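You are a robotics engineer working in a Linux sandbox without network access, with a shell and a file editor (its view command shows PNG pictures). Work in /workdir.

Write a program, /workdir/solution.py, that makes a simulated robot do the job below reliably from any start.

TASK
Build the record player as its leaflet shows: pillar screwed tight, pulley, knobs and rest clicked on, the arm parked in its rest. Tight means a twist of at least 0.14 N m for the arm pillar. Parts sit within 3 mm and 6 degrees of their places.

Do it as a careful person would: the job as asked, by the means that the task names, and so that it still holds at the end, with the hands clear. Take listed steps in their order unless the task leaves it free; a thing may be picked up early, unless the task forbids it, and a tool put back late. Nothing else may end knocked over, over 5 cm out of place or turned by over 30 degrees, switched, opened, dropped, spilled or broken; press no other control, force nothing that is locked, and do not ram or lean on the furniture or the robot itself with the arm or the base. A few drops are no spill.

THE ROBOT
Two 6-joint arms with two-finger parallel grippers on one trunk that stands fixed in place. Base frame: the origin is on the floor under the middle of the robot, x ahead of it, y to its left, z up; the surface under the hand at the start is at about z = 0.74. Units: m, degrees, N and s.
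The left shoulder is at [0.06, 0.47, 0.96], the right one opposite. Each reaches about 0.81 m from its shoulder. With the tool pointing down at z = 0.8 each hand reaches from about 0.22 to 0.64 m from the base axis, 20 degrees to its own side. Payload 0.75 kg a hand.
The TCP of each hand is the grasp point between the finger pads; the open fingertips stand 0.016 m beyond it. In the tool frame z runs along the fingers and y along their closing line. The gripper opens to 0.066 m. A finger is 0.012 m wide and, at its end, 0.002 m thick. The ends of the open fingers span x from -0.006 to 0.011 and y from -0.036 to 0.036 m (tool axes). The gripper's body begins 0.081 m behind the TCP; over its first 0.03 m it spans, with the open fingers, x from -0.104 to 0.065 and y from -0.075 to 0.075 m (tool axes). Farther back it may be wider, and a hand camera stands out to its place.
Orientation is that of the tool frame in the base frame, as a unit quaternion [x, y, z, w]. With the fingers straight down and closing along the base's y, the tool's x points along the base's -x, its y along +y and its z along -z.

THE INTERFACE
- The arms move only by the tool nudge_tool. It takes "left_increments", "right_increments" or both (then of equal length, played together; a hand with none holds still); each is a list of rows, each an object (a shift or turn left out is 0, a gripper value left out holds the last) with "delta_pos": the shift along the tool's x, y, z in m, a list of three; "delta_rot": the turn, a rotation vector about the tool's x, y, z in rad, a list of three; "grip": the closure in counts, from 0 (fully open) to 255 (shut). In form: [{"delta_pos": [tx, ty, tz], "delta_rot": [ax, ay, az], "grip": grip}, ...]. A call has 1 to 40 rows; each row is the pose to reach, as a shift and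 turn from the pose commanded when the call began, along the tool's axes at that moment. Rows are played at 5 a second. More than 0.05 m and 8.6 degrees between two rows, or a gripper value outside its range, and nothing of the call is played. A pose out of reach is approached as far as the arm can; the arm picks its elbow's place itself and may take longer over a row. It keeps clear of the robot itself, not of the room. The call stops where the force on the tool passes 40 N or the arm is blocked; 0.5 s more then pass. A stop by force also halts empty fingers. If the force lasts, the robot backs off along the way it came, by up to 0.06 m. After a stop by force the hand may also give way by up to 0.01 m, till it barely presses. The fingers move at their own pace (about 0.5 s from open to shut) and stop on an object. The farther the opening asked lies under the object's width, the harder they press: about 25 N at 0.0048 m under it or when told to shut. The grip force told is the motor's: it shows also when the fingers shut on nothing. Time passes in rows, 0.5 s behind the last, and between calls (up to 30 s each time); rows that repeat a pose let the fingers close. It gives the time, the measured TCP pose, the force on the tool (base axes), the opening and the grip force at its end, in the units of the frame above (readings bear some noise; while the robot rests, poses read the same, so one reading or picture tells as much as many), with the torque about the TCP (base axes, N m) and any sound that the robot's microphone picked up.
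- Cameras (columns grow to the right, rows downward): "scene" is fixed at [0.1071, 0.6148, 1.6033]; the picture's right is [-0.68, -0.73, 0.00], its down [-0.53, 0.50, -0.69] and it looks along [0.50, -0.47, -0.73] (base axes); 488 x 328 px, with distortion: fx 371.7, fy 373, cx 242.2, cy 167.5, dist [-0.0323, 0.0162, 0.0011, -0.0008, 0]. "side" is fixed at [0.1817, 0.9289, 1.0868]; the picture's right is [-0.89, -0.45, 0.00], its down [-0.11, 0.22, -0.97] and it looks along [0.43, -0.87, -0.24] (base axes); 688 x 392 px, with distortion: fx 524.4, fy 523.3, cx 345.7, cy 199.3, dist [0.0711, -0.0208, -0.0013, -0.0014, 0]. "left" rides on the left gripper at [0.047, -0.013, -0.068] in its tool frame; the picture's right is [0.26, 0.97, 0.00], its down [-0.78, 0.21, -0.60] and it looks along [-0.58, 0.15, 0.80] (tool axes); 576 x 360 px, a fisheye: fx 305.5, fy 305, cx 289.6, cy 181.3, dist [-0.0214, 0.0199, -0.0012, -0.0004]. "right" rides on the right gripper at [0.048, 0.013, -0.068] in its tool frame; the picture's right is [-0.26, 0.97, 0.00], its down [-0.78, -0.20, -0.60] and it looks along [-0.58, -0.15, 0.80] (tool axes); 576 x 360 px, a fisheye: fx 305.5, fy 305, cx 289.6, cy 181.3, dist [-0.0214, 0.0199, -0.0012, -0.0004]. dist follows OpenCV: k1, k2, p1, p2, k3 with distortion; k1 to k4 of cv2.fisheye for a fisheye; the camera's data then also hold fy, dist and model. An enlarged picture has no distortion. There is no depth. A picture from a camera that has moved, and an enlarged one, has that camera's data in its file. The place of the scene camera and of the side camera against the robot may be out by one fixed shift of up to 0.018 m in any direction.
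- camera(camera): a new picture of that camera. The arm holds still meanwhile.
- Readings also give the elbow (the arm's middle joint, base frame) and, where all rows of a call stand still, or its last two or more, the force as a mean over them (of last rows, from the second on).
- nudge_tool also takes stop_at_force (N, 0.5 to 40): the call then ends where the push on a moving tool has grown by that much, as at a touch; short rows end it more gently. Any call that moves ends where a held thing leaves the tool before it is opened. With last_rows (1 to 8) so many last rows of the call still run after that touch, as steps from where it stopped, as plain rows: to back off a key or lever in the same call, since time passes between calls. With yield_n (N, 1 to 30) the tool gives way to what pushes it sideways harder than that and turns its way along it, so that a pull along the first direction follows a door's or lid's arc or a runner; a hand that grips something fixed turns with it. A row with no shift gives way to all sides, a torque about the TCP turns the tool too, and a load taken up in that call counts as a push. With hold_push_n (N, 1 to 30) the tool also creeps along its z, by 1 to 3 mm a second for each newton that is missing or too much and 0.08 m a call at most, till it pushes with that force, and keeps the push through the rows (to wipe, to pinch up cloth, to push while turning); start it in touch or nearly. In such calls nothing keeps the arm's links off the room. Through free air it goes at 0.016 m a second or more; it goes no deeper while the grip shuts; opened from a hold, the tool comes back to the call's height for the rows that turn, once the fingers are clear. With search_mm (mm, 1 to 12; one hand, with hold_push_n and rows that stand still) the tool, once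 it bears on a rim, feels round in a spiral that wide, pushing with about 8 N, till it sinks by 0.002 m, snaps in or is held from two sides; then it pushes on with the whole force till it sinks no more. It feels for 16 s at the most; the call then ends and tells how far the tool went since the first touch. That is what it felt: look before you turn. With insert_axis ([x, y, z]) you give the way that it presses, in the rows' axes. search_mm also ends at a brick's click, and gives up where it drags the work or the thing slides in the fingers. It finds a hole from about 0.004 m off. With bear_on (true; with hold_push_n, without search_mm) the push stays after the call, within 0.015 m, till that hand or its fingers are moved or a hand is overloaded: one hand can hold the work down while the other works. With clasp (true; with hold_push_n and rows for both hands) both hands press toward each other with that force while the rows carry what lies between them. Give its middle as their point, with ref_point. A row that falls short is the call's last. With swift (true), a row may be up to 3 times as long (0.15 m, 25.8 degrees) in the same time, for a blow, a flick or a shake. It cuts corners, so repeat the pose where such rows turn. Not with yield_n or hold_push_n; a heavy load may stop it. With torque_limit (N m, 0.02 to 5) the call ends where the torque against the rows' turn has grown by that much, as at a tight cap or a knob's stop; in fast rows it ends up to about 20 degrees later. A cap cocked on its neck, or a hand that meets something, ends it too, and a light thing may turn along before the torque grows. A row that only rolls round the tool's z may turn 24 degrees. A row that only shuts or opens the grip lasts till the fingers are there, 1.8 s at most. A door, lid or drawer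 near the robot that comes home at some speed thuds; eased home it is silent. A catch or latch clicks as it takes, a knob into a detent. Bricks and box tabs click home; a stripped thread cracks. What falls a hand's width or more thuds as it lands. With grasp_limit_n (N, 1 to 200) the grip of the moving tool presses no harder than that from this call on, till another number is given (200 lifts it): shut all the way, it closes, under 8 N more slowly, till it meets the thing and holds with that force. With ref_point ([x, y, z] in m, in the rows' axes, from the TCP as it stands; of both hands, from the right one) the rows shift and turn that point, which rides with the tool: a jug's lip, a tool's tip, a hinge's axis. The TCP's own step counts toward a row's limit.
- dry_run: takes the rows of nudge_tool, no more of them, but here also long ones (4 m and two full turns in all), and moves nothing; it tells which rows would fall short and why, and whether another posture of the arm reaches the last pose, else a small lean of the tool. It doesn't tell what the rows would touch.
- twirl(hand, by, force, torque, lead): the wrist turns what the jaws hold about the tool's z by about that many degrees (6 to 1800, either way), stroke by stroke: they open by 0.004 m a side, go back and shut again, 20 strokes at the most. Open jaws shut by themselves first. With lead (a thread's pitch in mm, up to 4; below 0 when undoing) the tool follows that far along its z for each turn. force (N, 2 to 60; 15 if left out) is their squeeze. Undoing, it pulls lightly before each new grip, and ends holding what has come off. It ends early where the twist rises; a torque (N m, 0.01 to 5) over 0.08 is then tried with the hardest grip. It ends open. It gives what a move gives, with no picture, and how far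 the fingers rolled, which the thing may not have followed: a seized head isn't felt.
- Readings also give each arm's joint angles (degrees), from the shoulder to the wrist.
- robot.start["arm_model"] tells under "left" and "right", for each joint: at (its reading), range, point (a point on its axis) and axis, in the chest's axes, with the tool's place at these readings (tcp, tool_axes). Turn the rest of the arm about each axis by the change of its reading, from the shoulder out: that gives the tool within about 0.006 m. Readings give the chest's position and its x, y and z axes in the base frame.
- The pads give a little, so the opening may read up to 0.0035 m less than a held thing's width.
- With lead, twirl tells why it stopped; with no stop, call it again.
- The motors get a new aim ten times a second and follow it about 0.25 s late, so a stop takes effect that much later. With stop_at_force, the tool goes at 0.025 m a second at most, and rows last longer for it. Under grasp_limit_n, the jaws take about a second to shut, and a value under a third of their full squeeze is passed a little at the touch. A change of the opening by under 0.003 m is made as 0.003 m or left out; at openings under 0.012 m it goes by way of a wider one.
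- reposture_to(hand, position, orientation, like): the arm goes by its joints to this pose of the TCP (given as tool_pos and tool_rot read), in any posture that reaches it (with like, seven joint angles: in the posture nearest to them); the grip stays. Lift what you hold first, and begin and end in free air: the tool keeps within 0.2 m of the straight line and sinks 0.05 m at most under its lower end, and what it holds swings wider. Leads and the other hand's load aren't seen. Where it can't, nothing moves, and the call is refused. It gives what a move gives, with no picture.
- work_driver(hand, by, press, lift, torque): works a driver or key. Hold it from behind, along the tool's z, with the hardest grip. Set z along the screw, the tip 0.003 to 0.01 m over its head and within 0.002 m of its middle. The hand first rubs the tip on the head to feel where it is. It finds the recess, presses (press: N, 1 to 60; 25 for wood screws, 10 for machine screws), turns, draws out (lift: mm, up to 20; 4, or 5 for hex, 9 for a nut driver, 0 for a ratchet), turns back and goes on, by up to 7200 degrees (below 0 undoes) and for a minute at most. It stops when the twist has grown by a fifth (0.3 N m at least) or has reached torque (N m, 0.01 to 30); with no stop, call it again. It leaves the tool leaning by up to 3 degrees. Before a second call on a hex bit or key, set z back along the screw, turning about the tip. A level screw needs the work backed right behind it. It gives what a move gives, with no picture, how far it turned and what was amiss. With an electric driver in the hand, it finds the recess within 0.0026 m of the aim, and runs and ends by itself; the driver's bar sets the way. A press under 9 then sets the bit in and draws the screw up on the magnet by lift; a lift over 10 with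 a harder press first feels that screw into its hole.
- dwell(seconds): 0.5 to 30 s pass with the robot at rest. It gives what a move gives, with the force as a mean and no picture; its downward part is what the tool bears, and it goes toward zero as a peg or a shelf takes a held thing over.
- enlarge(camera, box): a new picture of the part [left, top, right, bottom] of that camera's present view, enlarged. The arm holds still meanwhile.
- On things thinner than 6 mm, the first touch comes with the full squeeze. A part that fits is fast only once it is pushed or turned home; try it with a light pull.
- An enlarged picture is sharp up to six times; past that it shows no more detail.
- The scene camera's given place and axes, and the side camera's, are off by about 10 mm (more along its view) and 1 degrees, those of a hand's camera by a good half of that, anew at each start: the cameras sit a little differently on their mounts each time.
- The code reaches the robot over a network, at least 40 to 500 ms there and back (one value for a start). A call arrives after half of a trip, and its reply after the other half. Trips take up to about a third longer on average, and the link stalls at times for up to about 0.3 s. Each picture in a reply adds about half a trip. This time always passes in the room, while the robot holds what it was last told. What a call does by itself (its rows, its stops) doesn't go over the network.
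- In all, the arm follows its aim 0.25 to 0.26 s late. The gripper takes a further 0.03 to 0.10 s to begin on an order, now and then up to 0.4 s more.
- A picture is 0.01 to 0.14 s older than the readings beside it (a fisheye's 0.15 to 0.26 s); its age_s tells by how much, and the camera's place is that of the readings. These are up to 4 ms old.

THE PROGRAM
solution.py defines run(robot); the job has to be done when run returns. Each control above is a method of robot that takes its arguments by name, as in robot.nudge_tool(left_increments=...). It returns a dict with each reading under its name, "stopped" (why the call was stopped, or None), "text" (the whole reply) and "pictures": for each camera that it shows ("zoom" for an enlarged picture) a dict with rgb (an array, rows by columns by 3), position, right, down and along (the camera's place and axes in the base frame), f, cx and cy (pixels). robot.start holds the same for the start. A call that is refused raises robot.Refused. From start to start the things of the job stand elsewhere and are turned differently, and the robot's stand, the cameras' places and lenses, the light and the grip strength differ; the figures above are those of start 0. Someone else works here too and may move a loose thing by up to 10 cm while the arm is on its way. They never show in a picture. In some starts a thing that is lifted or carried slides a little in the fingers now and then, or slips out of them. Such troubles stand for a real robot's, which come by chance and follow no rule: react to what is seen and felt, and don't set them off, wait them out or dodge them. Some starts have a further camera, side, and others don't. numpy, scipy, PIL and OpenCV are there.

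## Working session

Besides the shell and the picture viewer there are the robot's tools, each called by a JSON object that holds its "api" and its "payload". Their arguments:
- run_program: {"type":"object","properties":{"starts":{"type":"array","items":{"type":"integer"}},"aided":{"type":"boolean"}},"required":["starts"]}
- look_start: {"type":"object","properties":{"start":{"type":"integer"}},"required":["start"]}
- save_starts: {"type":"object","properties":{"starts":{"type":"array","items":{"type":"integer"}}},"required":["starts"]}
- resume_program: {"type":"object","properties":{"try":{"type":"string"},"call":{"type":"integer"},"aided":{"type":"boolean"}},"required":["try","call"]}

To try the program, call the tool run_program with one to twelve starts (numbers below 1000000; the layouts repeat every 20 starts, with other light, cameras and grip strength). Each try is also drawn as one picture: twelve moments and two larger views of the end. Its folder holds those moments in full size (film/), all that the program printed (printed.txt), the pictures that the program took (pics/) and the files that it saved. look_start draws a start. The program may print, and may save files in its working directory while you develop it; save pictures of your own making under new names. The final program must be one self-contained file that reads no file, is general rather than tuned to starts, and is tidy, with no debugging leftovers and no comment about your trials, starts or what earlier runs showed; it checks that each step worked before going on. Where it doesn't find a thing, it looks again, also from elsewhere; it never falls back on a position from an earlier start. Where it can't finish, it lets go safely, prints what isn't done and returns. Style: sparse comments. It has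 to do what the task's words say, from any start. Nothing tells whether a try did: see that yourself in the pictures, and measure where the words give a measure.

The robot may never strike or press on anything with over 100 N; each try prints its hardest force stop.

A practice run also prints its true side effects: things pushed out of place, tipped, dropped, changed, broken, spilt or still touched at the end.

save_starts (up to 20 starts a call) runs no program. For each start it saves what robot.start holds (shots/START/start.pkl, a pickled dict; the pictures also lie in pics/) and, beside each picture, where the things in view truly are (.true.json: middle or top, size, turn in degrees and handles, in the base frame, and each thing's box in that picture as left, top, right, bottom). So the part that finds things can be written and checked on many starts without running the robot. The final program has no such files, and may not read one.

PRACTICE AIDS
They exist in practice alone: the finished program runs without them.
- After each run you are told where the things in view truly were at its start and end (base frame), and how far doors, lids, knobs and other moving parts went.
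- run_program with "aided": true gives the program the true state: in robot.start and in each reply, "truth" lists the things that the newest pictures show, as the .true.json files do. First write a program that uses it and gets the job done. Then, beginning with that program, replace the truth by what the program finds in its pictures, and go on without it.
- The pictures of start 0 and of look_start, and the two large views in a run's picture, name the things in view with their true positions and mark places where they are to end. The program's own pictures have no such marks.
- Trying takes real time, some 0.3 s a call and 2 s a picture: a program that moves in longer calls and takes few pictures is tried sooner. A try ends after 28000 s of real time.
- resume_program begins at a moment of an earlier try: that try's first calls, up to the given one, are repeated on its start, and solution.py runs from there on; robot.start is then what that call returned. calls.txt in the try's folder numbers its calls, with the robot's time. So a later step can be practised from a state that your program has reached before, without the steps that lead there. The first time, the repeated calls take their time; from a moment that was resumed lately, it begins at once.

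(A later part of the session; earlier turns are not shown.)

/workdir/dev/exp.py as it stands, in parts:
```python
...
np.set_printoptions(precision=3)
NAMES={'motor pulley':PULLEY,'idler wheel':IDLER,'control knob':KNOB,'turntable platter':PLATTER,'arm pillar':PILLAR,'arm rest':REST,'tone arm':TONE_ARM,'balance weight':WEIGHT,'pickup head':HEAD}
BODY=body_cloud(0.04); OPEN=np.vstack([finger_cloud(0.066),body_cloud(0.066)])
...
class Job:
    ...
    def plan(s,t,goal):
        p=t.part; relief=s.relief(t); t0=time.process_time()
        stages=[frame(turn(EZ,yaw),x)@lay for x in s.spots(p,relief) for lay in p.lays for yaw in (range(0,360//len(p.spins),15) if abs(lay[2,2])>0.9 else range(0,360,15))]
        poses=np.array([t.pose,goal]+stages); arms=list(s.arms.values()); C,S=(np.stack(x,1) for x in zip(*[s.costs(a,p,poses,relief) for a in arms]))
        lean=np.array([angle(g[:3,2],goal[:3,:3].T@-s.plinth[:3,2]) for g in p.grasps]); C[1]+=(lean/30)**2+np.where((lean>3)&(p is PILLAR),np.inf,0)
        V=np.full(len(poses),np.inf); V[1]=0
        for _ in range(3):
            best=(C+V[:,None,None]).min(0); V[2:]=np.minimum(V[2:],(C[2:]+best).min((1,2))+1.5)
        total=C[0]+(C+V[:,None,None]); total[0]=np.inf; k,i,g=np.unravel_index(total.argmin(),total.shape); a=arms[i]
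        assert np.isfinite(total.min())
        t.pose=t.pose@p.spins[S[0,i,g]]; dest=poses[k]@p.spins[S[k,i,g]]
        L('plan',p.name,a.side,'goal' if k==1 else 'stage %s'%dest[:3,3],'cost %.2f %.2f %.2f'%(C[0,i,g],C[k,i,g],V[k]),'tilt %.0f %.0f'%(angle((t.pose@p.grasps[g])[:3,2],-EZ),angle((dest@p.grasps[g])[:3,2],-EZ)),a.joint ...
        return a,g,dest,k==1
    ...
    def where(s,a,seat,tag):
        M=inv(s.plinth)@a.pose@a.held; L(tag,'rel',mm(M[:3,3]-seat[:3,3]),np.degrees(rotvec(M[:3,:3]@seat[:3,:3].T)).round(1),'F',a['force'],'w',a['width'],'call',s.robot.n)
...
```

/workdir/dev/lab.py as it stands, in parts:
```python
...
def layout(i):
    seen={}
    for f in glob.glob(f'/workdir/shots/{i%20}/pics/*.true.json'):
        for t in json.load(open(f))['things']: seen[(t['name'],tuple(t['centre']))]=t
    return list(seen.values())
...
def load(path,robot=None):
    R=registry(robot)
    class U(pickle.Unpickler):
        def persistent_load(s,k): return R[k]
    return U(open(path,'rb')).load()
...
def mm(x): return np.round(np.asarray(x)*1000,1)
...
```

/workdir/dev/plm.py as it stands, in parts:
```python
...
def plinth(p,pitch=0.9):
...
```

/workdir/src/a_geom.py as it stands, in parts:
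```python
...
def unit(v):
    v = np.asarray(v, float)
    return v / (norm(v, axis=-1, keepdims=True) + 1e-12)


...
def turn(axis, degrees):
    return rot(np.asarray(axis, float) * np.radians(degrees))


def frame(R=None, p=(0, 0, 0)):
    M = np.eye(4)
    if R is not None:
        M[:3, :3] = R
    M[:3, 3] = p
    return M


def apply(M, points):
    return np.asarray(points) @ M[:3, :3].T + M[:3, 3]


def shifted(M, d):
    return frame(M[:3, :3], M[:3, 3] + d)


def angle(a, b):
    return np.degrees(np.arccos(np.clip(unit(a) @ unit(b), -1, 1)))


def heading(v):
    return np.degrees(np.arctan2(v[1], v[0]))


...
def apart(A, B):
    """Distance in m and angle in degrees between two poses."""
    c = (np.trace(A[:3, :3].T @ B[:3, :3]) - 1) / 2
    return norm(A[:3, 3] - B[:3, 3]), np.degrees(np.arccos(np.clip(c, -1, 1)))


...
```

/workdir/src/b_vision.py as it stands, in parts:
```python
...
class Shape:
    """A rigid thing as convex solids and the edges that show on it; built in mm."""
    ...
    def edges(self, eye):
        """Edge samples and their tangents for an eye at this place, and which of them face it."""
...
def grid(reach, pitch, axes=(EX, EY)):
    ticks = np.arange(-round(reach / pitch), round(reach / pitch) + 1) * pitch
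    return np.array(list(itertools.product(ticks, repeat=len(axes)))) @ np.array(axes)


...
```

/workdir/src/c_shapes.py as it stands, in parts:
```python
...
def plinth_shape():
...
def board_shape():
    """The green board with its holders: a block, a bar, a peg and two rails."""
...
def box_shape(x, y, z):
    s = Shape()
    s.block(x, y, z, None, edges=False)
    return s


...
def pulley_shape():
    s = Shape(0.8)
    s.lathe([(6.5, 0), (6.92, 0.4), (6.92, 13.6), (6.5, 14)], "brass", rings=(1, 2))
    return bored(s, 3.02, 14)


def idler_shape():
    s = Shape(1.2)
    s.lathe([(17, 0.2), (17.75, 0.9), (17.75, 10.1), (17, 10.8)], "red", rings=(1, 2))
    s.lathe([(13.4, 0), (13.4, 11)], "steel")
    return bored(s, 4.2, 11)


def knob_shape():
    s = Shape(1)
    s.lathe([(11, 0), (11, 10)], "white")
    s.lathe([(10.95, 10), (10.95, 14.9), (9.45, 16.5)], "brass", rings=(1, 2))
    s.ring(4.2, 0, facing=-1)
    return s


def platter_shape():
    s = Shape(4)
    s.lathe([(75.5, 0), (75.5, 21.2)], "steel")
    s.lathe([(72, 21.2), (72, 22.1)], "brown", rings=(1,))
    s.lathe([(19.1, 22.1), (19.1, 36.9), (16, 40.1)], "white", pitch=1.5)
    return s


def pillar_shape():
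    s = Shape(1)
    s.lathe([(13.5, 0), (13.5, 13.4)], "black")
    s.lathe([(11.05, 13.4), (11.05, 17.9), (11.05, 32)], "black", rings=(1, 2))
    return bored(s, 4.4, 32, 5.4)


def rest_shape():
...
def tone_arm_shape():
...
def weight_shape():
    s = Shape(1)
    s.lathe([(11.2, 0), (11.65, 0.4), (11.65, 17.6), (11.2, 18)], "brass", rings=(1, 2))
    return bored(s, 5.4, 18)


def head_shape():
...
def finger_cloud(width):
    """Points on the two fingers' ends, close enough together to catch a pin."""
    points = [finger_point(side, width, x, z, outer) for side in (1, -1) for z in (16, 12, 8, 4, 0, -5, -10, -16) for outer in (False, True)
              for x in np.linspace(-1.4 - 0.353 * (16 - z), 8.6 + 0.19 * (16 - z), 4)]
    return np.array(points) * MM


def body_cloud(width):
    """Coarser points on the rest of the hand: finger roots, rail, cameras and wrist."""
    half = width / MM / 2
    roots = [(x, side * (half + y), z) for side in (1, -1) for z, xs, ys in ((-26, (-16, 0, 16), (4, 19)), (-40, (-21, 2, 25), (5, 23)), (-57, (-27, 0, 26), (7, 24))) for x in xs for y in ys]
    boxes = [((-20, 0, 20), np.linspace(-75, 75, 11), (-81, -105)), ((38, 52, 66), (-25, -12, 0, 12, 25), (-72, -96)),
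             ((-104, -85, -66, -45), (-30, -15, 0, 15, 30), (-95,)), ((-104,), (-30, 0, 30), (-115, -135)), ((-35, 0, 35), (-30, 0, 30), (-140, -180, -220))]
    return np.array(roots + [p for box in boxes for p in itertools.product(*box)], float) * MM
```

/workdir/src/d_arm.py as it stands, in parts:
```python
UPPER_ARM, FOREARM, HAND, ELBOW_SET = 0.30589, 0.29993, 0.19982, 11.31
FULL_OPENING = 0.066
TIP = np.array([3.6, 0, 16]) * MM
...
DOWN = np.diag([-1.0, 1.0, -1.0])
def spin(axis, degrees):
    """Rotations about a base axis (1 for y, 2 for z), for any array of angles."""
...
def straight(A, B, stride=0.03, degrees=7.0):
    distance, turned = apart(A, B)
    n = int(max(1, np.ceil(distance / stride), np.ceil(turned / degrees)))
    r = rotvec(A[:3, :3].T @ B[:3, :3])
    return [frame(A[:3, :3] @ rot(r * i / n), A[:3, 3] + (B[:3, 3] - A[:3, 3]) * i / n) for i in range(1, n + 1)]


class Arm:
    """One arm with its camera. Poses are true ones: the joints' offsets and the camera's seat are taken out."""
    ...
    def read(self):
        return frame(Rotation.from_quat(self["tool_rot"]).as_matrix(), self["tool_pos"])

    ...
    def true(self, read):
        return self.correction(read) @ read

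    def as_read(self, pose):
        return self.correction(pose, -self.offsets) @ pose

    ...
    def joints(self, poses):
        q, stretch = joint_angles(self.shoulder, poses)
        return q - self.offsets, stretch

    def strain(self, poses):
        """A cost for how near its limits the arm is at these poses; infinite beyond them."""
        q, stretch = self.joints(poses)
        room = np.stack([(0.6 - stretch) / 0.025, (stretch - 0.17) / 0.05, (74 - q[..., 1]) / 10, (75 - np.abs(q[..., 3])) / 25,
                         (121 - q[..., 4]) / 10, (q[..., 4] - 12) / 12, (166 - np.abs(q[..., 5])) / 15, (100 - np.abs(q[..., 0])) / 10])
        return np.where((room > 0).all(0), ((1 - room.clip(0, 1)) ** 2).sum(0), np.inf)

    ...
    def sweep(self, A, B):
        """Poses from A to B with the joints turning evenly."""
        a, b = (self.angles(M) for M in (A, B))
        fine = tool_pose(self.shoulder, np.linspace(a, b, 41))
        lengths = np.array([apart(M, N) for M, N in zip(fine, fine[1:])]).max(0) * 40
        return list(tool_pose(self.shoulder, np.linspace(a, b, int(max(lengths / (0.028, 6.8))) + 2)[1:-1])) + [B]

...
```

```bash
cd /workdir; sed -i 's|(74 - q\[..., 1\]) / 10|(67 - q[..., 1]) / 8|' src/d_arm.py
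cat > src/e_room.py <<'E'
TABLE, BOARD_TOP, PLATE = 0.74, 0.75, 0.792
WIDE = (118, 0, 458, 310)
PLINTH, BOARD = plinth_shape(), board_shape()
STAND = box_shape((-100, 200), (-650, 650), (700, 885))
LEAFLET = box_shape((-520, -90), (195, 360), (-10, 260))
OPEN_HAND = np.vstack([finger_cloud(FULL_OPENING), body_cloud(FULL_OPENING)])


class Trouble(Exception):
    """A step did not go as it should."""


class Relief:
    """The height of everything on the table, as a map."""
    CELL, LOW, SIZE = 1.0 * MM, np.array([0.05, -0.8]), (950, 1600)

    def __init__(self, placed):
        self.height = np.full(self.SIZE, TABLE, np.float32)
        for shape, pose in placed:
            for solid in shape.solids:
                self.lay(solid, pose)
        self._grown = {}

    def lay(self, solid, pose):
        corners = apply(pose, solid.corners)
        cells = (corners[:, :2] - self.LOW) / self.CELL
        low, high = (np.clip(c, 0, self.SIZE).astype(int) for c in (cells.min(0), cells.max(0) + 2))
        x, y = (self.LOW[k] + np.arange(low[k], high[k]) * self.CELL for k in (0, 1))
        top, bottom = np.full((len(x), len(y)), 9.0), np.zeros((len(x), len(y)))
        for plane in solid.planes @ inv(pose):
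            z = -(plane[0] * x[:, None] + plane[1] * y + plane[3]) / (plane[2] if abs(plane[2]) > 1e-6 else 1e-6)
            if plane[2] > -1e-6:
                top = np.minimum(top, z)
            else:
                bottom = np.maximum(bottom, z)
        patch = self.height[low[0]:high[0], low[1]:high[1]]
        patch[:] = np.maximum(patch, np.where(top >= bottom, top, 0))

    def under(self, points, radius=0.0):
        """The greatest height within a radius of each point."""
        k = 2 * round(radius / self.CELL) + 1
        if k not in self._grown:
            self._grown[k] = cv2.dilate(self.height, cv2.getStructuringElement(cv2.MORPH_ELLIPSE if k < 12 else cv2.MORPH_RECT, (k, k)))
        cells = np.clip(np.round((np.asarray(points)[..., :2] - self.LOW) / self.CELL).astype(int), 0, np.array(self.SIZE) - 1)
        return self._grown[k][cells[..., 0], cells[..., 1]]

    def clearance(self, poses, cloud, radius=0.0):
        points = cloud @ np.swapaxes(poses[..., :3, :3], -1, -2) + poses[..., None, :3, 3]
        return (points[..., 2] - self.under(points, radius)).min(-1)

    def crowding(self, poses, opening):
        """A cost for how near the hand comes to anything at these poses; infinite where it would touch."""
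        fine, coarse = self.clearance(poses, finger_cloud(opening), 2 * MM), self.clearance(poses, body_cloud(opening), 9 * MM)
        return np.where((fine > MM) & (coarse > 4 * MM), np.maximum(0, 1 - coarse / 0.02) + np.maximum(0, 1 - fine / 0.003), np.inf)


def lowest(poses, cloud):
    return (poses[..., 2, :3] @ cloud.T).min(-1) + poses[..., 2, 3]


def raised(arm, pose, cloud, level):
    """The pose lifted until the cloud is above a level, and drawn in as far as the arm's reach asks."""
    pose = shifted(pose, EZ * max(0, level - lowest(pose, cloud)))
    wrist = pose[:3, 3] - HAND * pose[:3, 2] - arm.shoulder
    out = norm(wrist[:2]) - np.sqrt(0.597 ** 2 - wrist[2] ** 2)
    return shifted(pose, -max(0, out) * unit(wrist * (1, 1, 0)))


def route(arm, goal, cloud, relief, floor):
    """Commands that go up, across and down to a pose, no higher than it takes."""
    for level in np.arange(floor, 0.96, 0.02):
        top, above = (arm.as_read(raised(arm, pose, cloud, level)) for pose in (arm.aim, goal))
        across = [top] + [raised(arm, M, cloud, level - 0.005) for M in arm.sweep(top, above)]
        if relief.clearance(np.array([arm.true(M) for M in across]), cloud, 0.02).min() > 0.022:
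            break
    commands = [arm.command]
    for command in across + [arm.as_read(goal)]:
        if max(np.divide(apart(commands[-1], command), (0.5 * MM, 0.2))) > 1:
            commands += straight(commands[-1], command, 0.035, 8)
    return commands[1:] + commands[-1:] * 2


def viewpoints(arm, point, distance, tilts=range(-10, 50, 10), yaws=range(-135, 136, 15)):
    """Tool poses that show a point above the fingertips, with the tilt and yaw of each."""
    tilt, yaw = np.array(list(itertools.product(tilts, yaws)), float).T
    mount = arm.mount
    ray = mount[:3, :3] @ unit((0, -0.27, 1))
    poses = np.tile(np.eye(4), (len(tilt), 1, 1))
    poses[:, :3, :3] = spin(2, heading(point - arm.shoulder)) @ spin(1, -tilt) @ spin(2, yaw) @ DOWN
    poses[:, :3, 3] = point - poses[:, :3, :3] @ (mount[:3, 3] + distance * ray)
    return poses, tilt, yaw
E
cat > src/g_parts.py <<'E'
def pinches(point, closing, width, bite=4, tip=TIP, cost=0.0, pitch=7.5):
    """Grasps (tool pose in the part's frame, width, cost) on a point, from all round a closing line; in mm."""
    grasps = []
    for side, degrees in itertools.product((1, -1), np.arange(0, 360, pitch)):
        z = turn(closing, degrees) @ (EY if abs(closing[2]) > 1e-6 else -EZ)
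        R = np.c_[np.cross(side * closing, z), side * closing, z]
        grasps.append((frame(R, (np.array(point) + bite * z) * MM - R @ tip), width * MM, cost))
    return grasps


def spins(count):
    return np.array([frame(turn(EZ, 360 * i / count)) for i in range(count)])


UPRIGHT, ON_SIDE, ON_FLANK = np.eye(3), turn(EX, 90), turn(EY, 90)
ROUND_LAYS = (UPRIGHT, ON_SIDE, turn(EX, 180))


class Part:
    """A kind of part: its shape, the ways it lies and is held, and how it goes onto its host."""

    def __init__(self, name, shape, grasps, folds, lays, seats, depth, way=-EZ, host=None, clicks=False):
        self.name, self.shape, self.spins, self.host, self.clicks = name, shape, spins(folds), host, clicks
        self.seats = [frame(seat[:3, :3], seat[:3, 3] * MM) for seat in seats]
        self.depth, self.way = depth * MM, way
        self.cloud = np.vstack([shape.corners, shape.edges(EX)[0][::9]])
        self.middle = (self.cloud.min(0) + self.cloud.max(0)) / 2
        self.radius = norm(self.cloud - self.middle, axis=1).max()
        self.lays = [frame(R, -R @ self.middle * (1, 1, 0) - (self.cloud @ R[2]).min() * EZ) for R in lays]
        self.grasps, self.widths, self.costs = (np.array(x) for x in zip(*[g for g in grasps if self.allows(*g[:2])]))

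    def allows(self, grasp, width):
        """Whether the hand keeps clear of the part but for the two pads."""
        fingers = apply(grasp, finger_cloud(width))
        return min(solid.gap(fingers).min() for solid in self.shape.solids) > -0.3 * MM and apply(inv(grasp), self.cloud)[:, 2].min() > -0.06


def tone_arm_grasps():
    hub = [g for h in (0, -20, 20) for g in pinches((0, 0, 10), turn(EZ, h) @ EX, 22, cost=abs(h) / 60)]
    return hub + [g for h in range(0, 180, 15) for g in pinches((0, -25, 9.2), turn(EY, h) @ EX, 8, 3, cost=0.8, pitch=10)]


PULLEY = Part("pulley", pulley_shape(), pinches((0, 0, 8), EX, 13.8), 24, ROUND_LAYS[:2], [at(*MOTOR, 2.8)], 9.5, clicks=True)
IDLER = Part("idler wheel", idler_shape(), pinches((0, 0, 6.5), EX, 35.5, 3), 24, ROUND_LAYS[:2], [at(*IDLER_PIN, 4)], 12.3)
KNOB = Part("knob", knob_shape(), pinches((0, 0, 9), EX, 22), 24, ROUND_LAYS, [at(*shaft, 0.9) for shaft in KNOB_SHAFTS], 9.7, clicks=True)
PLATTER = Part("platter", platter_shape(), pinches((0, 0, 30), EX, 38.2), 24, (UPRIGHT,), [at(*BEARING, 3)], 13.3)
PILLAR = Part("pillar", pillar_shape(), pinches((0, 0, 24), EX, 22.1, 6, TIP * EZ), 24, ROUND_LAYS, [at(*STUD, 0)], 10.2)
REST = Part("arm rest", rest_shape(), pinches((0, 0, 25), EX, 13.5) + pinches((0, 0, 25), EY, 13.5), 2, (UPRIGHT, ON_SIDE, ON_FLANK),
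            [at(*PEG, 0)], 8, clicks=True)
TONE_ARM = Part("tone arm", tone_arm_shape(), tone_arm_grasps(), 1, (ON_FLANK, ON_FLANK.T, turn(EX, 9), turn(EY, 180)), [at(*STUD, 32)], 12.2)
WEIGHT = Part("balance weight", weight_shape(), pinches((0, 0, 9), EX, 23.3), 24, ROUND_LAYS[:2], [shifted(ALONG_Y, (0, 11, 9.2))], 28.6, -EY, TONE_ARM)
HEAD = Part("pickup head", head_shape(), pinches((0, -16, 0), EX, 17.8) + pinches((0, -16, 0), EY, 32, cost=0.3) + pinches((0, -16, -2), EZ, 18, cost=0.6), 1,
            (UPRIGHT, ON_SIDE, ON_SIDE.T, ON_FLANK, ON_FLANK.T, turn(EX, 180)), [at(0, -106.4, 9.2)], 13, EY, TONE_ARM)
PARTS = [PULLEY, IDLER, KNOB, PLATTER, PILLAR, REST, TONE_ARM, WEIGHT, HEAD]
STEPS = [(part, seat) for part in PARTS for seat in part.seats]
E
cat > src/h_bench.py <<'E'
GAP = 4 * MM


class Thing:
    """One part as it lies on the table or sits on the plinth."""

    def __init__(self, part, pose):
        self.part, self.pose = part, pose
        self.seat = None

    @property
    def middle(self):
        return apply(self.pose, self.part.middle)


class Bench:
    """What is known of the table, and how the arms can move a thing about on it."""

    def __init__(self, arms):
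        self.arms, self.things = arms, []
        self.board = self.plinth = None

    def place_plinth(self, pose):
        self.plinth = pose
        for thing in self.things:
            if thing.seat is not None:
                thing.pose = pose @ thing.seat

    def fitted(self, part):
        return [thing for thing in self.things if thing.part is part and thing.seat is not None]

    def host(self, part):
        """The pose of what a part goes onto."""
        return self.plinth if part.host is None else self.fitted(part.host)[0].pose

    def built(self, without=None):
        shape = Shape().add(PLINTH, np.eye(4))
        for thing in self.things:
            if thing.seat is not None and thing is not without:
                shape.add(thing.part.shape, thing.seat)
        return shape

    def placed(self, without=None):
        fixed = [(STAND, np.eye(4)), (BOARD, self.board), (LEAFLET, self.board), (PLINTH, self.plinth)]
        return [(shape, pose) for shape, pose in fixed if pose is not None] + [(t.part.shape, t.pose) for t in self.things if t is not without]

    def relief(self, without=None):
        return Relief(self.placed(without))

    def grounded(self, thing, relief):
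        """The thing's pose with the height set right, where it lies about on the ground as mapped."""
        gap = relief.clearance(thing.pose, thing.part.cloud)
        return shifted(thing.pose, -gap * EZ) if abs(gap) < 7 * MM and thing.seat is None else thing.pose

    def efforts(self, part, poses, relief):
        """For each pose of a part, arm and grasp: the least cost over the part's spins, and that spin."""
        tools = (poses[:, None] @ part.spins)[:, :, None] @ part.grasps
        downward = (tools[..., 2, 2] < -0.3) & (np.abs(tools[..., 2, 1]) < 0.87)
        costs = np.full((len(self.arms),) + downward.shape, np.inf)
        for arm, cost in zip(self.arms, costs):
            P = tools[downward]
            cost[downward] = arm.strain(P) + 2 * (1 + P[:, 2, 2]) + 0.1 * (arm.joints(P)[0][:, 5] / 90) ** 2
        for width in np.unique(part.widths):
            k = np.isfinite(costs).any(0) & (part.widths == width)
            costs[:, k] += relief.crowding(tools[k], width + 2 * GAP)
        costs = costs.swapaxes(0, 1) + part.costs
        return costs.min(2), costs.argmin(2)

    def spots(self, part, relief):
        """Free, level places on the board or the table where the part could be put down."""
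        points = (0.4, 0, 0) + grid(0.5, 0.015)
        points = points[(points[:, 0] > 0.24) & (points[:, 0] < 0.6)]
        points[:, 2] = relief.under(points)
        ring = points[:, None] + (part.radius + 0.012) * spins(12)[:, :3, 0]
        level = np.abs(relief.under(ring) - points[:, 2:]).max(1) < 1.5 * MM
        points = points[level & (relief.under(points, part.radius + 0.022) < points[:, 2] + 1.5 * MM) & (points[:, 2] < self.board[2, 3] + 3 * MM)]
        wanted = ((0.3, 0), (0.42, 0.17), (0.42, -0.17), (0.36, 0.3), (0.36, -0.3), (0.5, 0.35), (0.5, -0.35))
        return np.unique([points[norm(points[:, :2] - w, axis=1).argmin()] for w in wanted], axis=0) if len(points) else []

    def stages(self, part, relief, lays):
        """Poses in which a part can wait for another grasp, and what it costs to use each."""
        found = []
        if part is TONE_ARM and self.fitted(PILLAR):
            for spun in spins(24):
                pose = self.plinth @ part.seats[0] @ spun
                if relief.clearance(pose, part.cloud[part.cloud[:, 1] < -0.02], 4 * MM) > 3 * MM:
                    found.append((pose, 1.5))
            lays = part.lays[:2]
        for spot, lay in itertools.product(self.spots(part, relief), lays):
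            standing = abs(lay[2, 2]) > 0.99
            rolls = not standing and len(part.spins) > 2
            found += [(frame(spun[:3, :3], spot) @ lay, 1.5 + 2 * rolls) for spun in spins(24)[:24 // len(part.spins) if standing else 24]]
        return np.array([pose for pose, _ in found]).reshape(-1, 4, 4), np.array([cost for _, cost in found])

    def plan(self, thing, goal):
        """The arm, the grasp and the destination of the next move that brings a thing nearer its goal, and whether that is the goal."""
        part, relief = thing.part, self.relief(thing)
        poses = np.array([goal, self.grounded(thing, relief)])
        costs, spun = self.efforts(part, poses, relief)
        lean = np.degrees(np.arccos(np.clip(-part.grasps[:, :3, 2] @ goal[2, :3], -1, 1)))
        costs[0] += (lean / (15 if part is PILLAR else 35)) ** 2
        togo, best = np.array([0, np.inf]), (costs[0] + costs[1]).min()
        for lays, enough in ((part.lays[:1], 1.5), (part.lays[1:], 5)):
            if best > enough:
                stages, fees = self.stages(part, relief, lays)
                poses, togo = np.concatenate([poses, stages]), np.r_[togo, np.full(len(stages), np.inf)]
                costs, spun = (np.concatenate(x) for x in zip((costs, spun), self.efforts(part, stages, relief)))
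                tolls = np.r_[tolls, fees] if len(poses) > len(stages) + 2 else fees
                for _ in range(3):
                    togo[2:] = (costs[2:] + (costs + togo[:, None, None]).min(0)).min((1, 2), initial=np.inf) + tolls
                best = (costs[1] + costs + togo[:, None, None]).min()
        if not np.isfinite(best):
            raise Trouble(f"no way to take the {part.name}")
        total = costs[1] + costs + togo[:, None, None]
        k, i, g = np.unravel_index(total.argmin(), total.shape)
        thing.pose = thing.pose @ part.spins[spun[1, i, g]]
        L('plan',part.name,self.arms[i].side,'goal' if k==0 else 'stage %s z%.0f'%(poses[k][:3,3],angle(poses[k][:3,2],EZ)),'cost %.1f %.1f %.1f'%(costs[1,i,g],costs[k,i,g],togo[k]),'w%.0f'%mm(part.widths[g]),'tilt %.0f %.0f'%(angle((thing.pose@part.grasps[g])[:3,2],-EZ),angle((poses[k]@part.spins[spun[k,i,g]]@part.grasps[g])[:3,2],-EZ))) #dbg
        return self.arms[i], g, poses[k] @ part.spins[spun[k, i, g]], k == 0
E
cat > dev/p1.py <<'E'
exec(open('/workdir/dev/lab.py').read())
NAMES={'motor pulley':PULLEY,'idler wheel':IDLER,'control knob':KNOB,'turntable platter':PLATTER,'arm pillar':PILLAR,'arm rest':REST,'tone arm':TONE_ARM,'balance weight':WEIGHT,'pickup head':HEAD}
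class Fake:
    def __init__(s): s.start=pickle.load(open('/workdir/shots/0/start.pkl','rb'))
def seed(b,n):
    b.things=[]; b.board=None
    for t in layout(n):
        if t['name']=='player plinth': b.plinth=frame(turn(EZ,t['yaw']),(*t['centre'][:2],PLATE))
        if t['name']=='green work board': b.board=frame(turn(EZ,t['yaw']),(*t['centre'][:2],BOARD_TOP))
        if t['name'] in NAMES:
            p=NAMES[t['name']]; R=turn(EZ,t['yaw'])@turn(EY if p is TONE_ARM and t['tilt']>45 else EX,t['tilt'])
            b.things.append(Thing(p,frame(R,t['centre']-R@p.middle)))
    if b.board is None: b.board=frame(turn(EZ,-90),(*([t for t in b.things if t.part is WEIGHT][0].middle[:2]+(-0.03,0.35)),BOARD_TOP))
def bench():
    r=Fake(); R=dict(r.start); return Bench([Arm(r,k,R) for k in('left','right')])
if __name__=='__main__':
    b=bench(); print([(p.name,len(p.grasps)) for p in PARTS]); out=[]
    def L(*a): out.append(' '.join(map(str,a[2:])))
    for n in map(int,sys.argv[1:]):
        seed(b,n); print('---',n)
        for part,seat in STEPS:
            t=[t for t in b.things if t.part is part and t.seat is None][0]; out.clear(); t0=time.process_time()
            try:
                for i in range(5):
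                    a,g,dest,final=b.plan(t,b.host(part)@seat); t.pose=dest
                    if final: break
            except Trouble as e: out.append(str(e))
            t.pose=b.host(part)@seat; t.seat=inv(b.plinth)@t.pose; print(part.name,'%.0fs'%(time.process_time()-t0),' | '.join(out))
E
python dev/p1.py 10 18 9 6 16 11
```

```text
[('pulley', 96), ('idler wheel', 96), ('knob', 96), ('platter', 40), ('pillar', 64), ('arm rest', 192), ('tone arm', 558), ('balance weight', 96), ('pickup head', 192)]
--- 10
pulley 1s no way to take the pulley
idler wheel 0s left goal cost 0.1 0.3 0.0 w36 tilt 8 8
knob 0s left goal cost 0.0 0.0 0.0 w22 tilt 0 0
knob 0s left goal cost 0.1 0.1 0.0 w22 tilt 8 8
platter 0s left goal cost 0.0 0.1 0.0 w38 tilt 8 8
pillar 0s right goal cost 0.1 1.1 0.0 w22 tilt 15 15
arm rest 1s right stage [ 0.401 -0.316  0.757] z90 cost 0.0 0.1 5.2 w14 tilt 0 0 | right stage [ 0.475 -0.345  0.75 ] z0 cost 0.9 1.3 1.5 w14 tilt 30 60 | right goal cost 0.0 0.0 0.0 w14 tilt 0 0
tone arm 0s right goal cost 0.2 0.6 0.0 w22 tilt 26 23
balance weight 0s right goal cost 0.0 0.6 0.0 w23 tilt 8 17
pickup head 0s right goal cost 0.0 0.0 0.0 w18 tilt 0 0
--- 18
pulley 0s left goal cost 0.4 0.6 0.0 w14 tilt 23 23
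idler wheel 0s left goal cost 1.0 1.0 0.0 w36 tilt 30 30
knob 0s left goal cost 0.0 0.0 0.0 w22 tilt 0 0
knob 0s left goal cost 0.2 1.0 0.0 w22 tilt 23 23
platter 0s left goal cost 0.2 0.8 0.0 w38 tilt 23 23
pillar 0s right goal cost 0.2 0.3 0.0 w22 tilt 8 8
arm rest 1s right stage [ 0.446 -0.361  0.757] z90 cost 0.0 0.0 5.6 w14 tilt 0 0 | right stage [ 0.43  -0.345  0.75 ] z0 cost 0.9 1.6 1.5 w14 tilt 30 60 | right goal cost 0.0 0.0 0.0 w14 tilt 0 0
tone arm 0s right goal cost 0.1 0.4 0.0 w22 tilt 17 8
balance weight 0s right goal cost 0.0 0.4 0.0 w23 tilt 8 17
pickup head 0s right stage [ 0.513 -0.359  0.762] z0 cost 0.8 0.6 1.6 w18 tilt 45 45 | right goal cost 0.1 0.0 0.0 w18 tilt 0 0
--- 9
pulley 0s left goal cost 0.0 0.0 0.0 w14 tilt 0 0
idler wheel 0s left goal cost 0.0 0.0 0.0 w36 tilt 0 0
knob 0s left goal cost 0.0 0.0 0.0 w22 tilt 0 0
knob 0s left goal cost 0.1 0.3 0.0 w22 tilt 15 15
platter 0s left goal cost 0.0 0.0 0.0 w38 tilt 0 0
pillar 1s right stage [0.25 0.   0.74] z0 cost 0.2 1.0 4.2 w22 tilt 23 23 | left stage [0.505 0.345 0.75 ] z0 cost 0.9 0.2 1.6 w22 tilt 23 23 | left goal cost 0.0 0.1 0.0 w22 tilt 0 0
arm rest 1s right stage [ 0.514 -0.337  0.757] z90 cost 1.1 1.0 7.4 w14 tilt 30 30 | right stage [ 0.52  -0.315  0.75 ] z0 cost 0.9 1.3 3.7 w14 tilt 30 60 | right goal cost 0.4 1.8 0.0 w14 tilt 38 38
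tone arm 1s right stage [0.517 0.112 0.824] z0 cost 1.2 1.7 1.7 w22 tilt 44 53 | left goal cost 0.1 0.1 0.0 w22 tilt 8 8
balance weight 1s right stage [0.256 0.    0.752] z90 cost 0.6 0.7 4.4 w23 tilt 8 8 | left goal cost 0.7 0.2 0.0 w23 tilt 8 8
pickup head 0s right goal cost 0.2 0.9 0.0 w18 tilt 23 23
--- 6
pulley 0s left goal cost 0.0 0.0 0.0 w14 tilt 0 0
idler wheel 0s left goal cost 0.0 0.0 0.0 w36 tilt 0 0
knob 0s left goal cost 0.0 0.0 0.0 w22 tilt 0 0
knob 1s left stage [0.411 0.278 0.761] z90 cost 0.2 0.1 6.5 w22 tilt 15 0 | left goal cost 1.4 1.6 0.0 w22 tilt 53 38
platter 0s left goal cost 0.0 0.0 0.0 w38 tilt 0 0
pillar 0s right stage [0.295 0.    0.74 ] z0 cost 0.4 0.6 1.5 w22 tilt 38 38 | left goal cost 0.0 0.0 0.0 w22 tilt 0 0
arm rest 0s no way to take the arm rest
tone arm 0s left stage [0.495 0.198 0.824] z0 cost 0.6 0.8 1.6 w22 tilt 31 45 | left goal cost 0.1 0.0 0.0 w22 tilt 0 0
balance weight 1s right stage [ 0.304 -0.     0.752] z90 cost 0.0 0.0 3.6 w23 tilt 0 0 | left goal cost 0.0 0.1 0.0 w23 tilt 0 0
pickup head 0s right stage [0.279 0.    0.752] z0 cost 0.0 0.0 1.7 w18 tilt 0 0 | left goal cost 0.1 0.1 0.0 w18 tilt 8 8
--- 16
pulley 0s left goal cost 0.0 0.0 0.0 w14 tilt 0 0
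idler wheel 0s left goal cost 0.1 0.1 0.0 w36 tilt 8 8
knob 0s left goal cost 0.1 0.0 0.0 w22 tilt 0 0
knob 0s left goal cost 0.0 0.0 0.0 w22 tilt 0 0
platter 0s left goal cost 0.0 0.0 0.0 w38 tilt 0 0
pillar 0s right goal cost 0.4 2.8 0.0 w22 tilt 23 23
arm rest 1s no way to take the arm rest
tone arm 0s right goal cost 0.6 1.6 0.0 w22 tilt 31 30
balance weight 0s right goal cost 0.2 0.8 0.0 w23 tilt 15 33
pickup head 0s right goal cost 0.0 0.2 0.0 w18 tilt 8 8
--- 11
pulley 1s no way to take the pulley
idler wheel 0s left goal cost 0.6 0.6 0.0 w36 tilt 8 23
knob 0s left goal cost 0.0 0.0 0.0 w22 tilt 0 0
knob 0s left goal cost 0.0 0.0 0.0 w22 tilt 0 0
platter 0s left goal cost 0.0 0.0 0.0 w38 tilt 0 0
pillar 1s left stage [0.505 0.345 0.75 ] z0 cost 2.1 0.4 5.4 w22 tilt 38 38 | left goal cost 0.2 3.7 0.0 w22 tilt 23 23
arm rest 0s no way to take the arm rest
tone arm 1s left goal cost 2.9 3.7 0.0 w8 tilt 46 46
balance weight 0s right goal cost 0.0 1.9 0.0 w23 tilt 8 45
pickup head 1s right stage [ 0.426 -0.154  0.762] z0 cost 2.0 1.1 2.0 w32 tilt 45 45 | right goal cost 0.1 0.4 0.0 w18 tilt 15 15
```

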